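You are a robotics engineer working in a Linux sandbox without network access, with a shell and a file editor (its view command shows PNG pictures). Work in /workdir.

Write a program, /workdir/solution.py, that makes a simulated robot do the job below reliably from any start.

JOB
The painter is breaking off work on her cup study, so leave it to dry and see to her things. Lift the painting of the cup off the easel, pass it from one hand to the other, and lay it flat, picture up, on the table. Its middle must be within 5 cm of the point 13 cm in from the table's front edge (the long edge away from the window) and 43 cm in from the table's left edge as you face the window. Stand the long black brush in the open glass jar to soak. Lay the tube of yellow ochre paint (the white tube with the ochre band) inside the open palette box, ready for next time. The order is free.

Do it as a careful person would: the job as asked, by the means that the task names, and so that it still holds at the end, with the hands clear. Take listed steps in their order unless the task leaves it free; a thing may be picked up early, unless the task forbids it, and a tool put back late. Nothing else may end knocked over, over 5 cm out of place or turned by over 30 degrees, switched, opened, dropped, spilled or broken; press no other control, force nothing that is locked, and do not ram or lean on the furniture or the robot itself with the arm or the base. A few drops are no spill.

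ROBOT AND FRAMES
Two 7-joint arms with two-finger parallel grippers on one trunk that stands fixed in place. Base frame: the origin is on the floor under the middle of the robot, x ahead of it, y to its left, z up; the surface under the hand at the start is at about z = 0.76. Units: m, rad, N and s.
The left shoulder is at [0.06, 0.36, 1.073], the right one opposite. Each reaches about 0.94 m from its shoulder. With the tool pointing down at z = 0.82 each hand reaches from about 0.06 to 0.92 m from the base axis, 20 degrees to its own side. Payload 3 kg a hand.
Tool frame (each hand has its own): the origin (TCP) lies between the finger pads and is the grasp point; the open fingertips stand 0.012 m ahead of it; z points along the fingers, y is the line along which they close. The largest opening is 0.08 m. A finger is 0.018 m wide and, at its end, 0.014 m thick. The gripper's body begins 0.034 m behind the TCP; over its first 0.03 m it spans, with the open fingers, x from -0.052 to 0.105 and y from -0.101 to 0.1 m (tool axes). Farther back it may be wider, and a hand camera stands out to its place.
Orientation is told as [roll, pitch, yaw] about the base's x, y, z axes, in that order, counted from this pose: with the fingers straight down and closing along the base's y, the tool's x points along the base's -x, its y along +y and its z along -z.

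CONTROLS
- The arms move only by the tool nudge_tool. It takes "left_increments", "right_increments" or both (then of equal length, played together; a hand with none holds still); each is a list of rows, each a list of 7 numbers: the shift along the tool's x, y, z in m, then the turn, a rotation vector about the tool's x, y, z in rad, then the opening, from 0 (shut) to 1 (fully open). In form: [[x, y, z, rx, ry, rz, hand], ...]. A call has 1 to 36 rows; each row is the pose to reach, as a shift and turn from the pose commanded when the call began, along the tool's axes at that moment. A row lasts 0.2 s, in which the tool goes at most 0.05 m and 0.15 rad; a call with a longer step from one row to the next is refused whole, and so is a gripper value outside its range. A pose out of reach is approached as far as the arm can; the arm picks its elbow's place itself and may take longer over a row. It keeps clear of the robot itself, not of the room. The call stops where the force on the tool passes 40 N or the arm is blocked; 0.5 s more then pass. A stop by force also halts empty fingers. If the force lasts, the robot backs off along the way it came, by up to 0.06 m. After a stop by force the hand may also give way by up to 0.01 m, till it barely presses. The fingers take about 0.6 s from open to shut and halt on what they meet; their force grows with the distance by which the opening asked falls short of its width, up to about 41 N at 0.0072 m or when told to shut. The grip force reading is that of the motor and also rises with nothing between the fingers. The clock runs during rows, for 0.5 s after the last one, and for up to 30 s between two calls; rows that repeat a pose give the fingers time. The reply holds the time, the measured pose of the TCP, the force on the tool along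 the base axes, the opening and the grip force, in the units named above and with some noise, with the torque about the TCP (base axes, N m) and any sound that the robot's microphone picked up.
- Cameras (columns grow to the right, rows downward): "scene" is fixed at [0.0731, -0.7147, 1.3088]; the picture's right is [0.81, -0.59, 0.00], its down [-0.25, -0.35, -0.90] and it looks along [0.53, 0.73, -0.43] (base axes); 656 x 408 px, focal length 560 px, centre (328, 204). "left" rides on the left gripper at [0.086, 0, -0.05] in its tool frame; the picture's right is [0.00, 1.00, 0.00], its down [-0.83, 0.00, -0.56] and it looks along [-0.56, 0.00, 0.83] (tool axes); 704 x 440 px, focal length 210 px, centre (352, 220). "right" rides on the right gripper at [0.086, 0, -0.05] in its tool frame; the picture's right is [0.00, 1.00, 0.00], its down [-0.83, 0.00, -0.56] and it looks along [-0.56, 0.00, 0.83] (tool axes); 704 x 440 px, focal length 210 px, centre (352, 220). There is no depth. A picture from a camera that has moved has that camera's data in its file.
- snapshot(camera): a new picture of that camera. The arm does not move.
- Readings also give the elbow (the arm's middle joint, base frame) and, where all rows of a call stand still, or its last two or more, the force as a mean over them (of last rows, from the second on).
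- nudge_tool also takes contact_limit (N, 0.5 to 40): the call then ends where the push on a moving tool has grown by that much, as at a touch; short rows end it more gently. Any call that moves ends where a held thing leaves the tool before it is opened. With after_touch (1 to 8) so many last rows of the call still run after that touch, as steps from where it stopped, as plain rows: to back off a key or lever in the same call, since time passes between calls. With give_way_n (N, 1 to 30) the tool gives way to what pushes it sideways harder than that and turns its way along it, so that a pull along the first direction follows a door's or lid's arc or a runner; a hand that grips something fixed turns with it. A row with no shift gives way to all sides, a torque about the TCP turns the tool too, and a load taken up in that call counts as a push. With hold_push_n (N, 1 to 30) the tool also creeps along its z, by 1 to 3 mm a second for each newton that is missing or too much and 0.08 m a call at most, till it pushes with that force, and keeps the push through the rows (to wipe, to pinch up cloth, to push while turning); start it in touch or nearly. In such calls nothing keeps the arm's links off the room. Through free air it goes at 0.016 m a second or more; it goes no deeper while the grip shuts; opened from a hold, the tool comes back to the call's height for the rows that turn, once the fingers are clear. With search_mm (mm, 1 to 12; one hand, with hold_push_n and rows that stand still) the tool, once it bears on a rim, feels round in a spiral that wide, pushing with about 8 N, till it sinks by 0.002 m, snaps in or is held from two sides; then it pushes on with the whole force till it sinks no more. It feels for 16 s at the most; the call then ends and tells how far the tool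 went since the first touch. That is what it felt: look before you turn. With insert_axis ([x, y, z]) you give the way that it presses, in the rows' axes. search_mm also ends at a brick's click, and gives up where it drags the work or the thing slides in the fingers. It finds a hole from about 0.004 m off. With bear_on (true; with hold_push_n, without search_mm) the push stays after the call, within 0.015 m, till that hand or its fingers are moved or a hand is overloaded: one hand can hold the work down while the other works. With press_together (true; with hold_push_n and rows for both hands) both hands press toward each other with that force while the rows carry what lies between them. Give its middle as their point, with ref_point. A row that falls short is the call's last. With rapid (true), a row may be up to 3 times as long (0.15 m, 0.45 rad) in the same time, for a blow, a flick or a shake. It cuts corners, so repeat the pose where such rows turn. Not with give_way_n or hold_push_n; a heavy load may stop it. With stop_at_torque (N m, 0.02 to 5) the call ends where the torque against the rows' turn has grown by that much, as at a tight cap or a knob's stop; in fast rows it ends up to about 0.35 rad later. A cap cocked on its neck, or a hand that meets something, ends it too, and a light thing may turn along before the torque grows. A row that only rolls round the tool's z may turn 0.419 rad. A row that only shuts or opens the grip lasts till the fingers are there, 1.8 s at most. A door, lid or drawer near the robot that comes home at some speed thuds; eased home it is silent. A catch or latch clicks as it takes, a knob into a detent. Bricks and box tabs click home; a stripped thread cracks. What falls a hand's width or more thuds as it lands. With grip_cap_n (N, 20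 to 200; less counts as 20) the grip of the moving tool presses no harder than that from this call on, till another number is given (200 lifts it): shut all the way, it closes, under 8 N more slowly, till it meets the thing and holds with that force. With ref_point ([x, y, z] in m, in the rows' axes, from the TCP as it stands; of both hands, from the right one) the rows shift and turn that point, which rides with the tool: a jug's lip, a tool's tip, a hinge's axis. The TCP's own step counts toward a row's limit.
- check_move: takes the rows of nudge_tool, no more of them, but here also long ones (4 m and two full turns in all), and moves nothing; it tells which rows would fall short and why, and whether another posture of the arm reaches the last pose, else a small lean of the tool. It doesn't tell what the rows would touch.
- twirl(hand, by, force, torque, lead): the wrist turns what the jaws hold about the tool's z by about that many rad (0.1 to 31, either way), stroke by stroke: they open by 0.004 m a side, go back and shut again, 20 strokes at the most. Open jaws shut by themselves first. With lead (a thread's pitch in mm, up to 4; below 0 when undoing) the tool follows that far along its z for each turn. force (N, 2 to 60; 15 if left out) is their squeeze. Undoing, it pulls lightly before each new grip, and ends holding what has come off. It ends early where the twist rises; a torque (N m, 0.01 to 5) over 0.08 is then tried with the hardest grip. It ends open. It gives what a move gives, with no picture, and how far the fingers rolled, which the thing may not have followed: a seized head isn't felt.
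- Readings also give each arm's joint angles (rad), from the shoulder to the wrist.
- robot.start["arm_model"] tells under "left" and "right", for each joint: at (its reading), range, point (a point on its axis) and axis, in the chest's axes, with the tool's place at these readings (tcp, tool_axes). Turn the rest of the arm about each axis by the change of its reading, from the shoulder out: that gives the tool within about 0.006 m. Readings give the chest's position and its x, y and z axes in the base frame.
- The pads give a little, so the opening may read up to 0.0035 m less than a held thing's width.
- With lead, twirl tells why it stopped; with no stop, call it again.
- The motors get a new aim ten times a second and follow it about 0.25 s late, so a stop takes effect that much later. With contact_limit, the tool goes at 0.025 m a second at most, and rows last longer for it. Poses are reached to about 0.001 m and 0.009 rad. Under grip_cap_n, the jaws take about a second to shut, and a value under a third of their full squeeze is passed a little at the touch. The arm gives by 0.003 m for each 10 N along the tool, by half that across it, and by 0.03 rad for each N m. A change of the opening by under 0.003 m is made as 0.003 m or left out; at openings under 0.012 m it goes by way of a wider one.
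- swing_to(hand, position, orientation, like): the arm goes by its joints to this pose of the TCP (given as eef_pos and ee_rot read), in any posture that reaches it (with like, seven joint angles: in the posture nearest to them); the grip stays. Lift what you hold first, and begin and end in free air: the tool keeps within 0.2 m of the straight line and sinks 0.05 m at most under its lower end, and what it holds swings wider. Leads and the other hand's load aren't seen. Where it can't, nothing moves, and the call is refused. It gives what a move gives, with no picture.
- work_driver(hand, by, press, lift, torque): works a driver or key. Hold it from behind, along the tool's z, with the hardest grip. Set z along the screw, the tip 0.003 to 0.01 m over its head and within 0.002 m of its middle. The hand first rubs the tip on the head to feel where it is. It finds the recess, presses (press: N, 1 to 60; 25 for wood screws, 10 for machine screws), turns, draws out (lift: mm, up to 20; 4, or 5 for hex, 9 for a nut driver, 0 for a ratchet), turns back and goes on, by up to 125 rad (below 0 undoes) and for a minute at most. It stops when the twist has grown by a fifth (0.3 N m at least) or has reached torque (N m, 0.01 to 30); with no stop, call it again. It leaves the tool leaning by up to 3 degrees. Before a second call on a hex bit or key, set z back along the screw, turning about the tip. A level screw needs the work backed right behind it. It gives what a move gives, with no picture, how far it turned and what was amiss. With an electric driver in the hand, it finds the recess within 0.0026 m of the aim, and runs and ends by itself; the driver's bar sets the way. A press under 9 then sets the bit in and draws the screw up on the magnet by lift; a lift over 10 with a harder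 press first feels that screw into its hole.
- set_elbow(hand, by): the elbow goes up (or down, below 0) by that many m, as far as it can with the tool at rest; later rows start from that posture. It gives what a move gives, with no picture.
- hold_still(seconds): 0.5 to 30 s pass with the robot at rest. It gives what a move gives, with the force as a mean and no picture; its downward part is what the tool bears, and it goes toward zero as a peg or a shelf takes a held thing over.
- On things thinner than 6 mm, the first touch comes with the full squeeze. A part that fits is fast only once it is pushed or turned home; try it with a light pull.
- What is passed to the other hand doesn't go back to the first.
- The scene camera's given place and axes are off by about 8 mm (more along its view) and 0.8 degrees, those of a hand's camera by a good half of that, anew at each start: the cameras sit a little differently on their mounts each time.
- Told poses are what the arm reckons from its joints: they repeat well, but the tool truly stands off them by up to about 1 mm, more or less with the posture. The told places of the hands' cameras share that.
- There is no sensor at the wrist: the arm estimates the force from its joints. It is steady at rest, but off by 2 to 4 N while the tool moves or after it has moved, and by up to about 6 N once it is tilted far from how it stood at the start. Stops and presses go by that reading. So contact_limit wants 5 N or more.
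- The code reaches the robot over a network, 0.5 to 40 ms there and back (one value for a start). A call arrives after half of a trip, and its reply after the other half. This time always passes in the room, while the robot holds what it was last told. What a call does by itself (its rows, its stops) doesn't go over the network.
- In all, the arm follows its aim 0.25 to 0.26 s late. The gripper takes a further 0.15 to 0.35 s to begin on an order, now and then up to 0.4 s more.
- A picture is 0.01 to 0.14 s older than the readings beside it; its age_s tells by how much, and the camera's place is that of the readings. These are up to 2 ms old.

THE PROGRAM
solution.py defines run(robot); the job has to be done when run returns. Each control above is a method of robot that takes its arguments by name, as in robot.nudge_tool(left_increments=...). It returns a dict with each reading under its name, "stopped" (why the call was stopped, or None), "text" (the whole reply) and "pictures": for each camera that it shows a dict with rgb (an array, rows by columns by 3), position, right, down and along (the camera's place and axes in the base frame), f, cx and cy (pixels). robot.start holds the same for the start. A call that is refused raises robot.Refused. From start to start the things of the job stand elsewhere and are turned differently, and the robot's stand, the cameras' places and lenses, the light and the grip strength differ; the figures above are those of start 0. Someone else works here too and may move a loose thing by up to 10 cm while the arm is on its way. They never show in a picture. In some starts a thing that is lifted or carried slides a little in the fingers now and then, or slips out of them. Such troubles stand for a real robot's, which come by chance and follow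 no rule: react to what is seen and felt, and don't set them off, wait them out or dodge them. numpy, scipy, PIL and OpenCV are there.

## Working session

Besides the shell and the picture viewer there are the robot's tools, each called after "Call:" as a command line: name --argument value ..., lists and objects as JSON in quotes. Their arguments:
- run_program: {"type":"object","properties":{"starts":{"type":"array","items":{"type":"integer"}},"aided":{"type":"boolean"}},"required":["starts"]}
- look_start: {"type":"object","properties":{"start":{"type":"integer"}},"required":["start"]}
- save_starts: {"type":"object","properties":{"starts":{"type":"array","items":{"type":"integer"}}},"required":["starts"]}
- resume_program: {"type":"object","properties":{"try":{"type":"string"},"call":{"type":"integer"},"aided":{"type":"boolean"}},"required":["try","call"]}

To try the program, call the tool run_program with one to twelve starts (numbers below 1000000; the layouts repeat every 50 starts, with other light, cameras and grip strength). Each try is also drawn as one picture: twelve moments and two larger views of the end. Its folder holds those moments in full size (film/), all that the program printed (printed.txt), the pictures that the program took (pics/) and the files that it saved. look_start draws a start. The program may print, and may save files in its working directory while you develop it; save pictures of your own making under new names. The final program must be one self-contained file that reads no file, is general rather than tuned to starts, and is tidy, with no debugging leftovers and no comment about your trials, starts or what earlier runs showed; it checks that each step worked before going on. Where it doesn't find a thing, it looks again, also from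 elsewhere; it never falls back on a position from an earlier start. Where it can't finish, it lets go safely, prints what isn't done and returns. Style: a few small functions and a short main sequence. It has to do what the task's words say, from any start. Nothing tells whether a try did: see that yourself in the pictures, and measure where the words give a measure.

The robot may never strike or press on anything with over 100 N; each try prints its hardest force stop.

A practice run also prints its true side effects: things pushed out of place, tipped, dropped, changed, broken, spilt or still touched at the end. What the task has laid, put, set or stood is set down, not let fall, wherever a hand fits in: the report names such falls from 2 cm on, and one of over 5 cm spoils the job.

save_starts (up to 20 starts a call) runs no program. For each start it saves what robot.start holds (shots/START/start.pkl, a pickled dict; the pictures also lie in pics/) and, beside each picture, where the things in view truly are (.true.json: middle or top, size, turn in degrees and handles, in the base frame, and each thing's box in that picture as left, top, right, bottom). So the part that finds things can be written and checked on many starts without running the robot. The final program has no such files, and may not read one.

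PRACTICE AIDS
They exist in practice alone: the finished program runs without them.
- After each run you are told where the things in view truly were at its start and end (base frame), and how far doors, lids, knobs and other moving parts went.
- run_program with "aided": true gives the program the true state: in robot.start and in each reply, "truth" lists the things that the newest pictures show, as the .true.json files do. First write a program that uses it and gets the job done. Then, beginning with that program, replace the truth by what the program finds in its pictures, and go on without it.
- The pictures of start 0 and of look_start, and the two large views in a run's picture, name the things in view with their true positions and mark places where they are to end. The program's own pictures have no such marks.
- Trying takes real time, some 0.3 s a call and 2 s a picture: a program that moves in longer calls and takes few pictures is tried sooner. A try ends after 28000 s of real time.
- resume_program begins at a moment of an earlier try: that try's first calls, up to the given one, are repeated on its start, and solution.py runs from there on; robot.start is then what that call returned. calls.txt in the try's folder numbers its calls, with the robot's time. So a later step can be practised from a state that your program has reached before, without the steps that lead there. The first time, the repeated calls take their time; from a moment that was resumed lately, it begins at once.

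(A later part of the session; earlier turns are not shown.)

```bash
cd /workdir && ls && ls dev && cat dev/motion.py
```

```text
dev
pics
runs
shots
solution.py
start0
view
a1.py
a2.py
a3.py
cal.py
grid.py
jarik.py
kin.py
lg.sh
mont.py
motion.py
recs.py
scan.py
summ.py
summ2.py
tubeplan.py
util.py
import itertools
import warnings

import cv2
import numpy as np
from scipy.spatial.transform import Rotation as Rot

warnings.filterwarnings("ignore", message="Gimbal lock")

X, Y, Z = np.eye(3)
DOWN = np.diag([-1.0, 1.0, -1.0])
TABLE = 0.76
SHOULDER = {"left": np.array([0.06, 0.36, 1.073]), "right": np.array([0.06, -0.36, 1.073])}
CAMERA = np.array([0.086, 0.0, -0.05])


class Trouble(Exception):
    pass


def unit(v):
    return np.asarray(v, float) / np.linalg.norm(v)


def level(v):
    return unit([v[0], v[1], 0.0])


def turn(axis, degrees):
    return Rot.from_rotvec(unit(axis) * np.radians(degrees)).as_matrix()


def frame(z, y):
    """Tool axes with the fingers along z, closing as nearly as possible along y."""
    z = unit(z)
    y = unit(y - z * (y @ z))
    return np.c_[np.cross(y, z), y, z]


def stretch(hand, p, R):
    w = p - 0.207 * R[:, 2] - SHOULDER[hand]
    along = w @ R[:, 2]
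    return np.hypot(along, np.sqrt(w @ w - along ** 2) - 0.088)


def azimuth(hand, p):
    return np.arctan2(*(p - SHOULDER[hand])[1::-1])


def between(p0, R0, p1, R1, step, turns=0):
    D = R0.T @ R1
    roll = np.arctan2(D[1, 0] - D[0, 1], D[0, 0] + D[1, 1])
    lean = Rot.from_matrix(D @ Rot.from_rotvec(-roll * Z).as_matrix()).as_rotvec()
    roll += 2 * np.pi * turns
    n = int(np.ceil(max(np.linalg.norm(p1 - p0) / step, np.hypot(roll, np.linalg.norm(lean)) / min(0.12, 5 * step), 1)))
    return [(p0 + (p1 - p0) * s, R0 @ (Rot.from_rotvec(lean * s) * Rot.from_rotvec(roll * s * Z)).as_matrix())
            for s in np.arange(1, n + 1) / n]


T={}; REC=[]
LOG = open('log.txt', 'w')
def log(*a):
    print(*a, file=LOG, flush=True)


class Arm:
    def __init__(self, robot, name):
        self.robot, self.name = robot, name
        self.grip = 1.0
        self.read(robot.start)
        self.model = {key: np.array(value) for key, value in robot.start["arm_model"][name].items()}
        self.chest = np.array(robot.start["chest position"])

    def forward(self, q):
        R, shift, points, axes = np.eye(3), self.chest, [], []
        for point, axis, angle in zip(self.model["point"], self.model["axis"], q - self.model["at"]):
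            points.append(R @ point + shift)
            axes.append(R @ axis)
            spin = cv2.Rodrigues(unit(axis) * angle)[0]
            R, shift = R @ spin, shift + R @ (point - spin @ point)
        return R @ self.model["tcp"] + shift, R @ self.model["tool_axes"].T, np.array(points), np.array(axes)

    def posture(self, p, R):
        """Joint angles at a pose with the elbow up, and the whole turns of roll that keep the last joint in range."""
        q = self.q
        for aim, aim_R in between(self.p, self.R, p, R, 0.04) * 1 + [(p, R)] * 8:
            for _ in range(2):
                at, at_R, points, axes = self.forward(q)
                miss = np.r_[aim - at, 0.3 * cv2.Rodrigues(aim_R @ at_R.T)[0].ravel(), -0.03 * q[2]]
                J = np.r_[np.cross(axes, at - points).T, 0.3 * axes.T, 0.03 * np.eye(7)[2:3]]
                q = q + np.linalg.solve(J.T @ J + 2e-3 * np.eye(7), J.T @ miss)
        over = np.round((q[6] - self.model["range"][6].mean()) / (2 * np.pi))
        q[6] -= 2 * np.pi * over
        return q, -over * np.sign(axes[6] @ R[:, 2])

    def slack(self, p, R):
        q, (low, high) = self.posture(p, R)[0], self.model["range"].T
        return min(*(q - low), *(high - q), q[3] - 0.7)

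    def read(self, reply):
        self.p = np.array(reply[self.name + "_eef_pos"])
        self.R = Rot.from_euler("xyz", reply[self.name + "_ee_rot"]).as_matrix() @ DOWN
        self.q = np.array(reply[self.name + "_joint angles"])
        self.opening = reply[self.name + "_opening"]
        self.force = np.array(reply[self.name + "_contact_force"])
        self.reply = reply
        T.update({t['name']:t for t in reply.get('truth',[])})
        if reply["stopped"]:
            log("STOP", self.name, reply["stopped"])
        for line in reply['text'].split('\n'):
            if 'sound' in line or 'short' in line: log('  !', line)
        return reply["stopped"]

    def rows(self, poses):
        rows, before = [], np.zeros(3)
        for p, R in poses:
            spin = Rot.from_matrix(self.R.T @ R).as_rotvec()
            before = spin - 2 * np.pi * unit(spin) if spin @ before < -1 else spin
            rows.append([*self.R.T @ (p - self.p), *before, self.grip])
        return {self.name + "_increments": np.round(rows, 5).tolist()}

    def play(self, poses, **options):
        for k in range(0, len(poses), 24):
            if self.read(self.robot.nudge_tool(**self.rows(poses[k:k + 24]), **options)):
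                return False
        return True

    def reaches(self, poses):
        thinned = poses[::-(len(poses) // 36 + 1)][::-1]
        text = self.robot.check_move(**self.rows(thinned))["text"]
        if "would fall short" in text: log('  check', text[:150])
        return "would fall short" not in text

    def move(self, p=None, R=None, step=0.035, turns=0, **options):
        p, R = self.p if p is None else np.asarray(p, float), self.R if R is None else R
        done = self.play(between(self.p, self.R, p, R, step, turns), **options)
        off = np.linalg.norm(self.p - p) + 0.15 * Rot.from_matrix(self.R.T @ R).magnitude()
        if off > 0.012 and (done or not options):
            raise Trouble(f"the {self.name} hand stopped short {off}")
        return done

    def travel(self, p, R, step=0.04):
        p = np.asarray(p, float)
        q, turns = self.posture(p, R)
        if self.reaches(between(self.p, self.R, p, R, step, turns)):
            self.move(p, R, step, turns)
        else:
            log('no path, swing', self.name, p, q)
            self.swing(p, R, q)

    def swing(self, p, R, like=None):
        extra = {} if like is None else {"like": list(map(float, like))}
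        self.read(self.robot.swing_to(hand=self.name, position=list(map(float, p)),
                                      orientation=Rot.from_matrix(R @ DOWN).as_euler("xyz").tolist(), **extra))

    def jaws(self, opening, **options):
        self.grip = min(opening / 0.08, 1.0)
        self.play([(self.p, self.R)] * 3, **options)

    def look(self, tag):
        self.read(self.robot.hold_still(seconds=0.5))
        r = self.robot.snapshot(camera=self.name)
        T.update({t['name']:t for t in r['truth']})
        REC.append(dict(tag=tag, cam=self.name, pic=r['pictures'][self.name], truth={t['name']:t for t in r['truth']}, reply={k:v for k,v in self.reply.items() if k not in ('truth','text')}))

    def log(self, tag, thing=None):
        t={t['name']:t for t in self.reply.get('truth',[])}.get(thing)
        s=''
        if t: s='| %s yaw %s tilt %s z %s tool %s'%(t['centre'],t['yaw'],t['tilt'],t['foot_top_z'],(self.R.T@(t['centre']-self.p)).round(4))
        log(tag, self.name[0], 't', self.reply['time_s'], self.p.round(4), 'o', self.opening, 'F', self.force, 'q', self.q.round(2), s)
```

```bash
cd /workdir && cat dev/a3.py && cat dev/recs.py && cat dev/cal.py
```

```text
np.set_printoptions(precision=4, suppress=True, linewidth=170)
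PICS=False
DO='pbt'
PARK={'left':np.array([0.42,0.45,1.10]),'right':np.array([0.36,-0.6,1.10])}
CAL=[((.58,.04,1.10),(.58,-.12),-70),((.38,-.12,1.10),(.56,-.14),0),((.50,-.2,1.08),(.55,-.12),50)]
SURVEY={'left':[((.30,.45,1.18),(.40,.45),0),((.58,.50,1.18),(.58,.40),-90)]+CAL,
 'right':[((.27,-.25,1.12),(.36,-.25),0)]+CAL+[((.62,-.36,1.10),(.66,-.24),110)]}
def truth(A):
    A.read(A.robot.hold_still(seconds=0.5))
    T.update({t['name']:t for t in A.reply['truth']}); return T
def park(a):
    a.move(np.r_[a.p[:2],max(a.p[2],1.05)])
    a.swing(PARK[a.name],DOWN,like=a.posture(PARK[a.name],DOWN)[0])
def view(eye,target,side):
    d=unit(np.asarray(target)-eye); y=unit(np.cross(d,side)); R=frame(turn(y,15)@d,y)
    return eye-R@CAMERA,R
def twist(hand,p,R):
    "how far the last joint stands from its middle, degrees"
    return abs((np.degrees(np.arctan2(-R[1,0],-R[0,0]))-np.degrees(azimuth(hand,p))+(45 if hand=='left' else -45)+180)%360-180)
def panel(t):
    yaw=np.radians(t['yaw']); tl=np.radians(t['tilt'])
    a=np.array([np.cos(yaw),np.sin(yaw),0]); u=np.cross(Z,a)*np.cos(tl)+Z*np.sin(tl)
    return np.array(t['centre']),a,u,np.cross(a,u)
def painting(robot,L,Rt):
    N='cup painting'
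    e=T['table front edge']['top']; goal=np.array([e[0],e[1]+0.4,TABLE])
    c,a,u,n=panel(T[N])
    G=frame(a,n); g=c-a*0.098+u*0.055+n*0.001
    pre=g-a*0.06
    Rt.travel(*view(c+n*0.22+Z*0.1+a*0.03,c,-u)); pass
    L.travel(pre+Z*0.13,G); L.jaws(0.044)
    L.move(pre,G); L.log('pre',N); Rt.look('easel_pre')
    c,a,u,n=panel(truth(L)[N]); P=np.c_[a,u,n]
    G=frame(a,n); g=c-a*0.098+u*0.055+n*0.001
    L.move(g,G,step=0.015)
    L.jaws(0); L.log('shut',N)
    held_p,held_R=L.R.T@(c-L.p),L.R.T@P
    L.move(L.p+u*0.025+n*0.01,step=0.008); L.log('lift1',N)
    L.move(L.p+Z*0.06-X*0.02,step=0.02); L.log('lift2',N)
    Rt.travel([0.45,-0.25,1.15],DOWN)
    a=turn(Z,-68)@X; u=np.cross(Z,a); H=np.c_[a,u,Z]; hc=np.array([0.46,0.08,0.97])
    R=H@held_R.T
    L.travel(hc-R@held_p,R,step=0.025); L.log('hand',N)
    Rt.travel(*view(hc+a*0.15+Z*0.25,hc,a)); Rt.look('held')
    hc,a,u,n=panel(truth(L)[N]); u=np.cross(Z,a); G2=frame(-a,Z); L.log('seen',N)
    g2=hc+a*0.098
    Rt.travel(g2+a*0.09+Z*0.1,G2);Rt.move(g2+a*0.06,G2)
    Rt.move(g2,G2,step=0.015)
    Rt.jaws(0); Rt.log('shut',N); L.read(Rt.reply)
    L.jaws(0.06); L.move(L.p-L.R[:,2]*0.07); Rt.read(L.reply); Rt.log('alone',N)
    L.move(L.p+Z*0.12+Y*0.05,turn(L.R[:,2],40)@L.R)
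    L.travel(*view(goal+[0.03,0.30,0.36],goal+Z*0.05,Y)); L.log('away',N); pass
    far=goal+Y*0.12
    def pose(tilt,length,gap):
        d=turn(X,-tilt)@Y
        return far+Z*gap-d*length,frame(d,Z)
    Rt.travel(*pose(60,0.219,0.03),step=0.025); Rt.log('over',N); L.look('over')
    Rt.move(*pose(60,0.219,0.0),step=0.005,contact_limit=7); Rt.log('stood',N)
    Rt.jaws(0.012); Rt.log('open',N)
    Rt.move(*pose(60,0.238,0.001),step=0.005); Rt.log('slid',N)
    Rt.jaws(0); Rt.log('shut',N)
    Rt.play([pose(t,0.238,0.003) for t in np.linspace(60,24,13)]); Rt.log('low',N)
    for w in (0.03,0.055,0.08):
        Rt.jaws(w); Rt.log('open',N)
    G4=frame(turn(X,-50)@Y,Z)
    E1=far-Y*0.24+Z*0.012
    Rt.move(E1-G4@np.array([0,-0.04,0.012]),G4,step=0.006); Rt.log('low',N)
    Rt.move(Rt.p-Y*0.02,step=0.005)
    Rt.move(Rt.p-Y*0.03+Z*0.15); L.look('laid'); L.log('end',N); log('goal',goal)
def brush_pose():
    t=T['long black flat brush']; yaw=np.radians(t['yaw'])
    return np.array(t['centre']),np.array([np.cos(yaw),np.sin(yaw),0])
def brush_grip(arms,c,d):
    out=[]
    for A,s,k,tilt in itertools.product(arms,(.215,.15,.09,.045,.26),(1,-1),(0,20,-20)):
        g=c+d*(0.1525-s); g[2]=0.7725+abs(tilt)*0.0001; R=frame(-Z,k*np.cross(d,Z))@turn(Y,tilt)
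        direct=A.name=='left' and s==.215 and tilt==0
        sl=A.slack(g,R)
        crowded=A.name=='left' and np.linalg.norm((g-R[:,2]*0.15-SHOULDER['right'])[:2])<0.23
        if sl>(0.03 if direct else -0.12) and not crowded: out.append((min(sl,0.4)+2*direct-abs(s-.15)*2-abs(tilt)/100,A,s,g,R,direct))
    for k,o in enumerate(sorted(out,key=lambda o:-o[0])):
        _,A,s,g,R,direct=o
        if A.reaches(between(A.p,A.R,g+Z*0.1,R,0.04,A.posture(g,R)[1])+between(g+Z*0.1,R,g,R,0.04)):
            log('grip',k,o[0],A.name,s,direct); return o[1:]
    raise Trouble('no grip')
def pick_brush(arms):
    N='long black flat brush'
    for k in range(3):
        c,d=brush_pose()
        A,s,g,R,direct=brush_grip(arms,c,d)
        A.travel(g+Z*0.1,R); A.log('hover',N); A.look('brush_hover')
        if np.linalg.norm(brush_pose()[0]-c)<0.003: break
        log('MOVED'); park(A)
    A.jaws(0.035)
    A.move(g+Z*0.02,R)
    A.move(g,R,step=0.005,contact_limit=8); A.log('down',N)
    A.jaws(0); A.log('shut',N)
    A.move(A.p+Z*0.03,step=0.01); A.log('up',N)
    return A,direct,np.sign(R[:,0]@d)
def brush(robot,L,Rt):
    N='long black flat brush'
    c,d=brush_pose()
    S=0.215
    for k in range(3):
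        A,direct,side=pick_brush([L,Rt])
        if direct: break
        e=T['table front edge']['top']
        c=np.array([e[0]-0.04,e[1]+0.07,0.764]); c0,d=brush_pose(); off=A.R.T@(c0-A.p)
        R=max([turn(Z,k-np.degrees(np.arctan2(d[1],d[0])))@A.R for k in(90,-90)],key=lambda R:A.slack(c,R)); c=c-R@off; c[2]=A.p[2]-0.029
        A.move(A.p+Z*0.02)
        A.travel(c+Z*0.05,R,step=0.025); A.move(c,R,step=0.008); A.log('put',N); A.jaws(0.035)
        A.move(A.p+Z*0.2)
        park(A); Rt.travel(*view(np.array([.27,-.25,1.12]),[.36,-.25,TABLE],-X)); Rt.look('relaid'); park(Rt)
    L.move(L.p+Z*0.2,step=0.025); L.log('high',N)
    jar=np.array(T['wash jar']['top']); e=turn(Z,np.degrees(azimuth('left',jar))-50)@X
    def pose(tip,lean):
        up=turn(np.cross(Z,e),lean)@Z; R=frame(np.cross(up,np.cross(e,Z)),side*np.cross(Z,e))
        if (R[:,0]@up)*side>0: R=R@turn(Z,180)
        return tip+up*S-R[:,2]*0.0085,R
    p,R=pose(jar+Z*0.125,12)
    M=frame(-Z,turn(Z,-30)@R[:,1])
    L.travel(jar+Z*0.32-M[:,0]*0.04-level(M[:,1]*np.sign(M[0,1]))*0.06,M,step=0.03); L.log('mid',N); L.look('jar_top')
    L.move([0.5,0.5,1.16])
    w=turn(Z,100)@e
    Rt.travel(*view(jar-w*0.22+Z*0.30,jar+Z*0.13,-w-Z)); Rt.look('jar_before'); Rt.log('watch')
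    L.travel(p+Z*0.04,R,step=0.025); L.move(p,R); L.log('above',N); Rt.look('jar_above')
    jar=np.array(truth(L)['wash jar']['top'])
    L.move(*pose(jar+Z*0.125,12)); L.log('above',N)
    L.move(*pose(jar+Z*0.08,12),step=0.008,contact_limit=8); L.log('in',N)
    L.move(*pose(jar+Z*0.02-e*0.012,18),step=0.008,contact_limit=8); L.log('in',N)
    L.move(*pose(jar-Z*0.01-e*0.014,18),step=0.008,contact_limit=8); L.log('in',N); Rt.look('jar_in')
    L.jaws(0.03); L.log('open',N)
    L.move(L.p-L.R[:,2]*0.05,step=0.015); L.log('back',N)
    L.move(L.p-e*0.05+Z*0.12); Rt.look('jar_done'); Rt.log('end',N); log('jar',jar)
def hand_points(w):
    fingers=[(x,s*(w/2+o),z) for s in(-1,1) for x in(-.009,.009) for z,t in[(.012,.014),(-.008,.014),(-.03,.026)] for o in(0,t)]
    body=[(x,y,-.034) for y in np.linspace(-.1,.1,41) for x in(-.02,.02)]
    rest=[(x,y,z) for y in(-.015,0,.015) for x,z in[(-.04,-.036),(-.052,-.036),(-.052,-.05),(.09,-.043),(.072,-.06),(.1,-.058),(.108,-.073)]]
    return np.array(fingers+body+rest)
def box_clear(W,box):
    c,u=box; v=np.cross(Z,u)
    d=np.maximum(np.abs((W-c)@u)-.1675,np.abs((W-c)@v)-.125)
    return np.minimum(np.maximum(np.abs(d+.0025)-.0025,W[...,2]-.795),np.maximum(d,W[...,2]-.785)).min(-1)
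def plan_tube(g,d,box):
    best=None
    for skew,tilt,lean,flip in itertools.product(range(-60,61,10),range(-40,41,5),(-10,-5,0,5,10),(1,-1)):
        R=turn(d,lean)@turn(Z,skew)@frame(-Z,flip*np.cross(d,Z))@turn(Y,tilt)
        w=.025/np.cos(np.radians(skew))+.018*abs(np.tan(np.radians(skew)))+.012
        H=hand_points(w)@R.T
        p=g-d*abs(skew)*0.0002-R[:,2]*0.007; p[2]=max(p[2],.7615-H[:,2].min())
        s=stretch('right',p,R)
        if w>.08 or p[2]>.782 or s>.716 or (R[2,0]<-0.27): continue
        cl=box_clear(H+p,box)
        cost=abs(skew)/60+abs(tilt)/80+abs(lean)/30+max(0,.006-cl)*400+max(0,s-.708)*60+twist('right',p,R)/1000
        if best is None or cost<best[0]: best=(cost,p,R,w,(skew,tilt,lean,flip,round(cl,4),round(s,4)))
    return best
def tube(robot,A):
    N='tube of yellow ochre paint'
    c=np.array(T[N]['centre'])
    A.travel(*view(c+[-0.13,0,0.25],c,-X)); A.look('tube')
    t=T[N]; c=np.array(t['centre']); d=turn(Z,t['yaw'])@X
    b=T['palette box']; box=np.array(b['centre']),turn(Z,b['yaw'])@X
    g=c+d*0.022; g[2]=0.771
    best=plan_tube(g,d,box); log('plan',best and (best[0],best[3],best[4]))
    if best is None or best[0]>4: return
    _,p,R,w,_=best
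    A.travel(p-R[:,2]*0.02+Z*0.06-level(p-SHOULDER['right'])*0.0,R); A.jaws(w); A.look('tube_hover'); A.log('hover',N)
    A.move(p+Z*0.02,R,step=0.015)
    A.move(p,R,step=0.005,contact_limit=8); A.log('down',N); log('want',p)
    A.jaws(0,grip_cap_n=20); A.log('shut',N)
    h=A.p[2]
    A.move(A.p+Z*0.06,step=0.012); A.log('up',N)
    q=box[0]+box[1]*0.025-np.cross(Z,box[1])*0.035-level(R[:,0])*np.sign(R[:,0]@-d)*0.024; q[2]=h+0.008
    A.move(q+Z*0.06,step=0.025); A.log('over',N); pass
    A.move(q+Z*0.02,step=0.015)
    A.move(q,step=0.005,contact_limit=8); A.log('down',N)
    A.jaws(0.045); A.log('open',N)
    A.move(A.p+Z*0.15); A.travel(*view(box[0]+[-0.05,0,0.3],box[0],-X)); A.look('tube_done'); A.log('end',N)
def run(robot):
    global T
    L,Rt=Arm(robot,'left'),Arm(robot,'right')
    try:
        park(L); park(Rt)
        for A in (L,Rt):
            for k,(eye,target,side) in enumerate(SURVEY[A.name]):
                A.travel(*view(np.array(eye),np.r_[target,TABLE],turn(Z,side)@-X)); A.look('survey%d'%k); A.log('survey')
            park(A)
        if 'p' in DO: painting(robot,L,Rt); park(Rt); park(L)
        if 'b' in DO: truth(L); brush(robot,L,Rt); park(Rt); park(L)
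        if 't' in DO: tube(robot,Rt)
    except (robot.Refused,Trouble) as e:
        log('REFUSED',e); print('refused',e)
    import pickle; pickle.dump(REC,open('rec.pkl','wb'))
import pickle,glob,sys,cv2,numpy as np
def recs(tag=None,cam=None,pat='runs/0*'):
    out=[]
    for f in sorted(glob.glob('/workdir/'+pat+'/rec.pkl')):
        run=f.split('/')[-2]
        if run[:3] in('012','013'): continue
        R=pickle.load(open(f,'rb')); T={}
        for r in R:
            T.update(r['truth']); r['all']=dict(T); r['run']=run; r['R']=R
            if (tag is None or r['tag'] in tag.split(',')) and cam in(None,r['cam']): out.append(r)
    return out
def sheet(ims,out,cols,scale=1.0,labels=None):
    ims=[cv2.resize(np.ascontiguousarray(i),None,fx=scale,fy=scale,interpolation=cv2.INTER_AREA if scale<=1 else cv2.INTER_CUBIC) for i in ims]
    H=max(i.shape[0] for i in ims);W=max(i.shape[1] for i in ims)
    o=np.zeros((H*((len(ims)+cols-1)//cols),W*cols,3),np.uint8)
    for k,i in enumerate(ims):
        y,x=k//cols*H,k%cols*W; o[y:y+i.shape[0],x:x+i.shape[1]]=i if i.ndim==3 else i[...,None]
        if labels: cv2.putText(o,labels[k],(x+3,y+13),0,0.42,(0,255,0),1)
    cv2.imwrite(out,o[:,:,::-1])
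if __name__=='__main__':
    rs=recs(None if sys.argv[2]=='-' else sys.argv[2],sys.argv[5] if len(sys.argv)>5 else None,pat='runs/'+sys.argv[1])
    sheet([r['pic']['rgb'] for r in rs],'/workdir/view/a.png',int(sys.argv[3]),float(sys.argv[4]),[r['run'][9:]+' '+r['cam'][0]+' '+r['tag'] for r in rs])
import sys; sys.path.insert(0,'/workdir/dev')
from recs import *
from scipy.optimize import least_squares
from scipy.spatial.transform import Rotation as Rot
import itertools,time
np.set_printoptions(precision=2,suppress=True,linewidth=170)
TABLE=.76
class View:
    def __init__(s,pic,fix=np.zeros(6)):
        s.pic=pic; s.rgb=pic['rgb']; s.f=pic['f']; s.centre=np.array([pic['cx'],pic['cy']])
        s.mount(fix)
    def mount(s,fix):
        A=np.c_[s.pic['right'],s.pic['down'],s.pic['along']]
        s.eye=np.array(s.pic['position'])+A@fix[:3]; s.axes=A@cv2.Rodrigues(np.array(fix[3:]))[0]
    def pixels(s,P):
        d=(P-s.eye)@s.axes
        return s.centre+s.f*d[...,:2]/np.maximum(d[...,2:],1e-3)
    def rays(s,px):
        d=np.c_[(px-s.centre)/s.f,np.ones(len(px))]@s.axes.T
        return d/np.linalg.norm(d,axis=1,keepdims=True)
    def sample(s,P,img=None):
        px=s.pixels(P).astype(np.float32)
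        out=cv2.remap(s.rgb if img is None else img,px[...,0]-.5,px[...,1]-.5,cv2.INTER_LINEAR)
        ok=(px[...,0]>2)&(px[...,0]<702)&(px[...,1]>2)&(px[...,1]<275)
        return out,ok
def calibrate(pics,verbose=False):
    V=[View(p) for p in pics]
    res=.0012
    xs,ys=np.arange(.15,1.1,res),np.arange(-.7,.8,res)
    G=np.stack([*np.meshgrid(xs,ys),np.full((len(ys),len(xs)),TABLE+.01)],-1)
    sift=cv2.SIFT_create(contrastThreshold=0.015); F=[]
    for v in V:
        im,ok=v.sample(G); g=(255*np.sqrt(im.mean(-1)/255)).astype(np.uint8)
        ok&=np.linalg.norm(G-v.eye,axis=-1)<.62
        kp,de=sift.detectAndCompute(g,cv2.erode(ok.astype(np.uint8),np.ones((15,15))))
        P=np.array([[xs[0]+res*k.pt[0],ys[0]+res*k.pt[1],TABLE+.01] for k in kp]); F.append((P,de))
    pairs=[]
    for i,j in itertools.combinations(range(len(V)),2):
        m=[(a.queryIdx,a.trainIdx) for a,b in cv2.BFMatcher().knnMatch(F[i][1],F[j][1],k=2) if a.distance<.8*b.distance and np.linalg.norm(F[i][0][a.queryIdx]-F[j][0][a.trainIdx])<.04]
        if m:
            m=np.array(m); pairs.append((i,j,V[i].pixels(F[i][0][m[:,0]]),V[j].pixels(F[j][0][m[:,1]])))
    def gaps(x):
        for v in V: v.mount(x*[.004,.004,.004,.006,.006,.006])
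        out=[]
        for i,j,a,b in pairs:
            n=np.cross(V[i].rays(a),V[j].rays(b)); out.append(n@(V[j].eye-V[i].eye)/np.linalg.norm(n,axis=1))
        return np.r_[np.concatenate(out)/.001,x*.5]
    r=least_squares(gaps,np.zeros(6),loss='soft_l1'); r=least_squares(gaps,r.x,loss='cauchy')
    sd=np.sqrt(np.diag(np.linalg.inv(r.jac.T@r.jac)))*[4,4,4,6,6,6]
    if verbose: print([len(p[2]) for p in pairs],'med %.2f->%.2f'%(np.median(abs(gaps(np.zeros(6)))),np.median(abs(r.fun))),r.x*[4,4,4,6,6,6],'sd',sd)
    return r.x*[.004,.004,.004,.006,.006,.006]
if __name__=='__main__':
    for run in sorted({r['run'] for r in recs('survey0')}):
        for cam in('left','right'):
            rs=recs('survey0,survey1,survey2,survey3',cam,'runs/'+run); t=time.time()
            print(run,cam,end=' '); calibrate([r['pic'] for r in rs],True)
            rs=recs(None,cam,'runs/'+run); print('   all',end=' '); calibrate([r['pic'] for r in rs if r['tag'] in 'survey0,survey1,survey2,survey3,goal,easel,jar_before,tube,tube_done,brush_hover'.split(',')],False)
            print(calibrate([r['pic'] for r in rs if r['tag'] in 'survey0,survey1,survey2,survey3,goal,easel,jar_before,tube,tube_done,brush_hover'.split(',')])*1000)
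```

```bash
cd /workdir && ls runs | tail -20 && python dev/recs.py 016_start252 - 4 0.68 && ls runs/016_start252
```

```text
007_start12
007_start39
008_start1
009_start1
010_start1
010_start12
011_start1
011_start39
012_start102
013_start102
014_start102
014_start155
014_start208
015_start2
016_start252
016_start322
016_start388
016_start447
016_start510
016_start564
calls.txt
film
film.png
log.txt
pics
printed.txt
rec.pkl
solution.py
```

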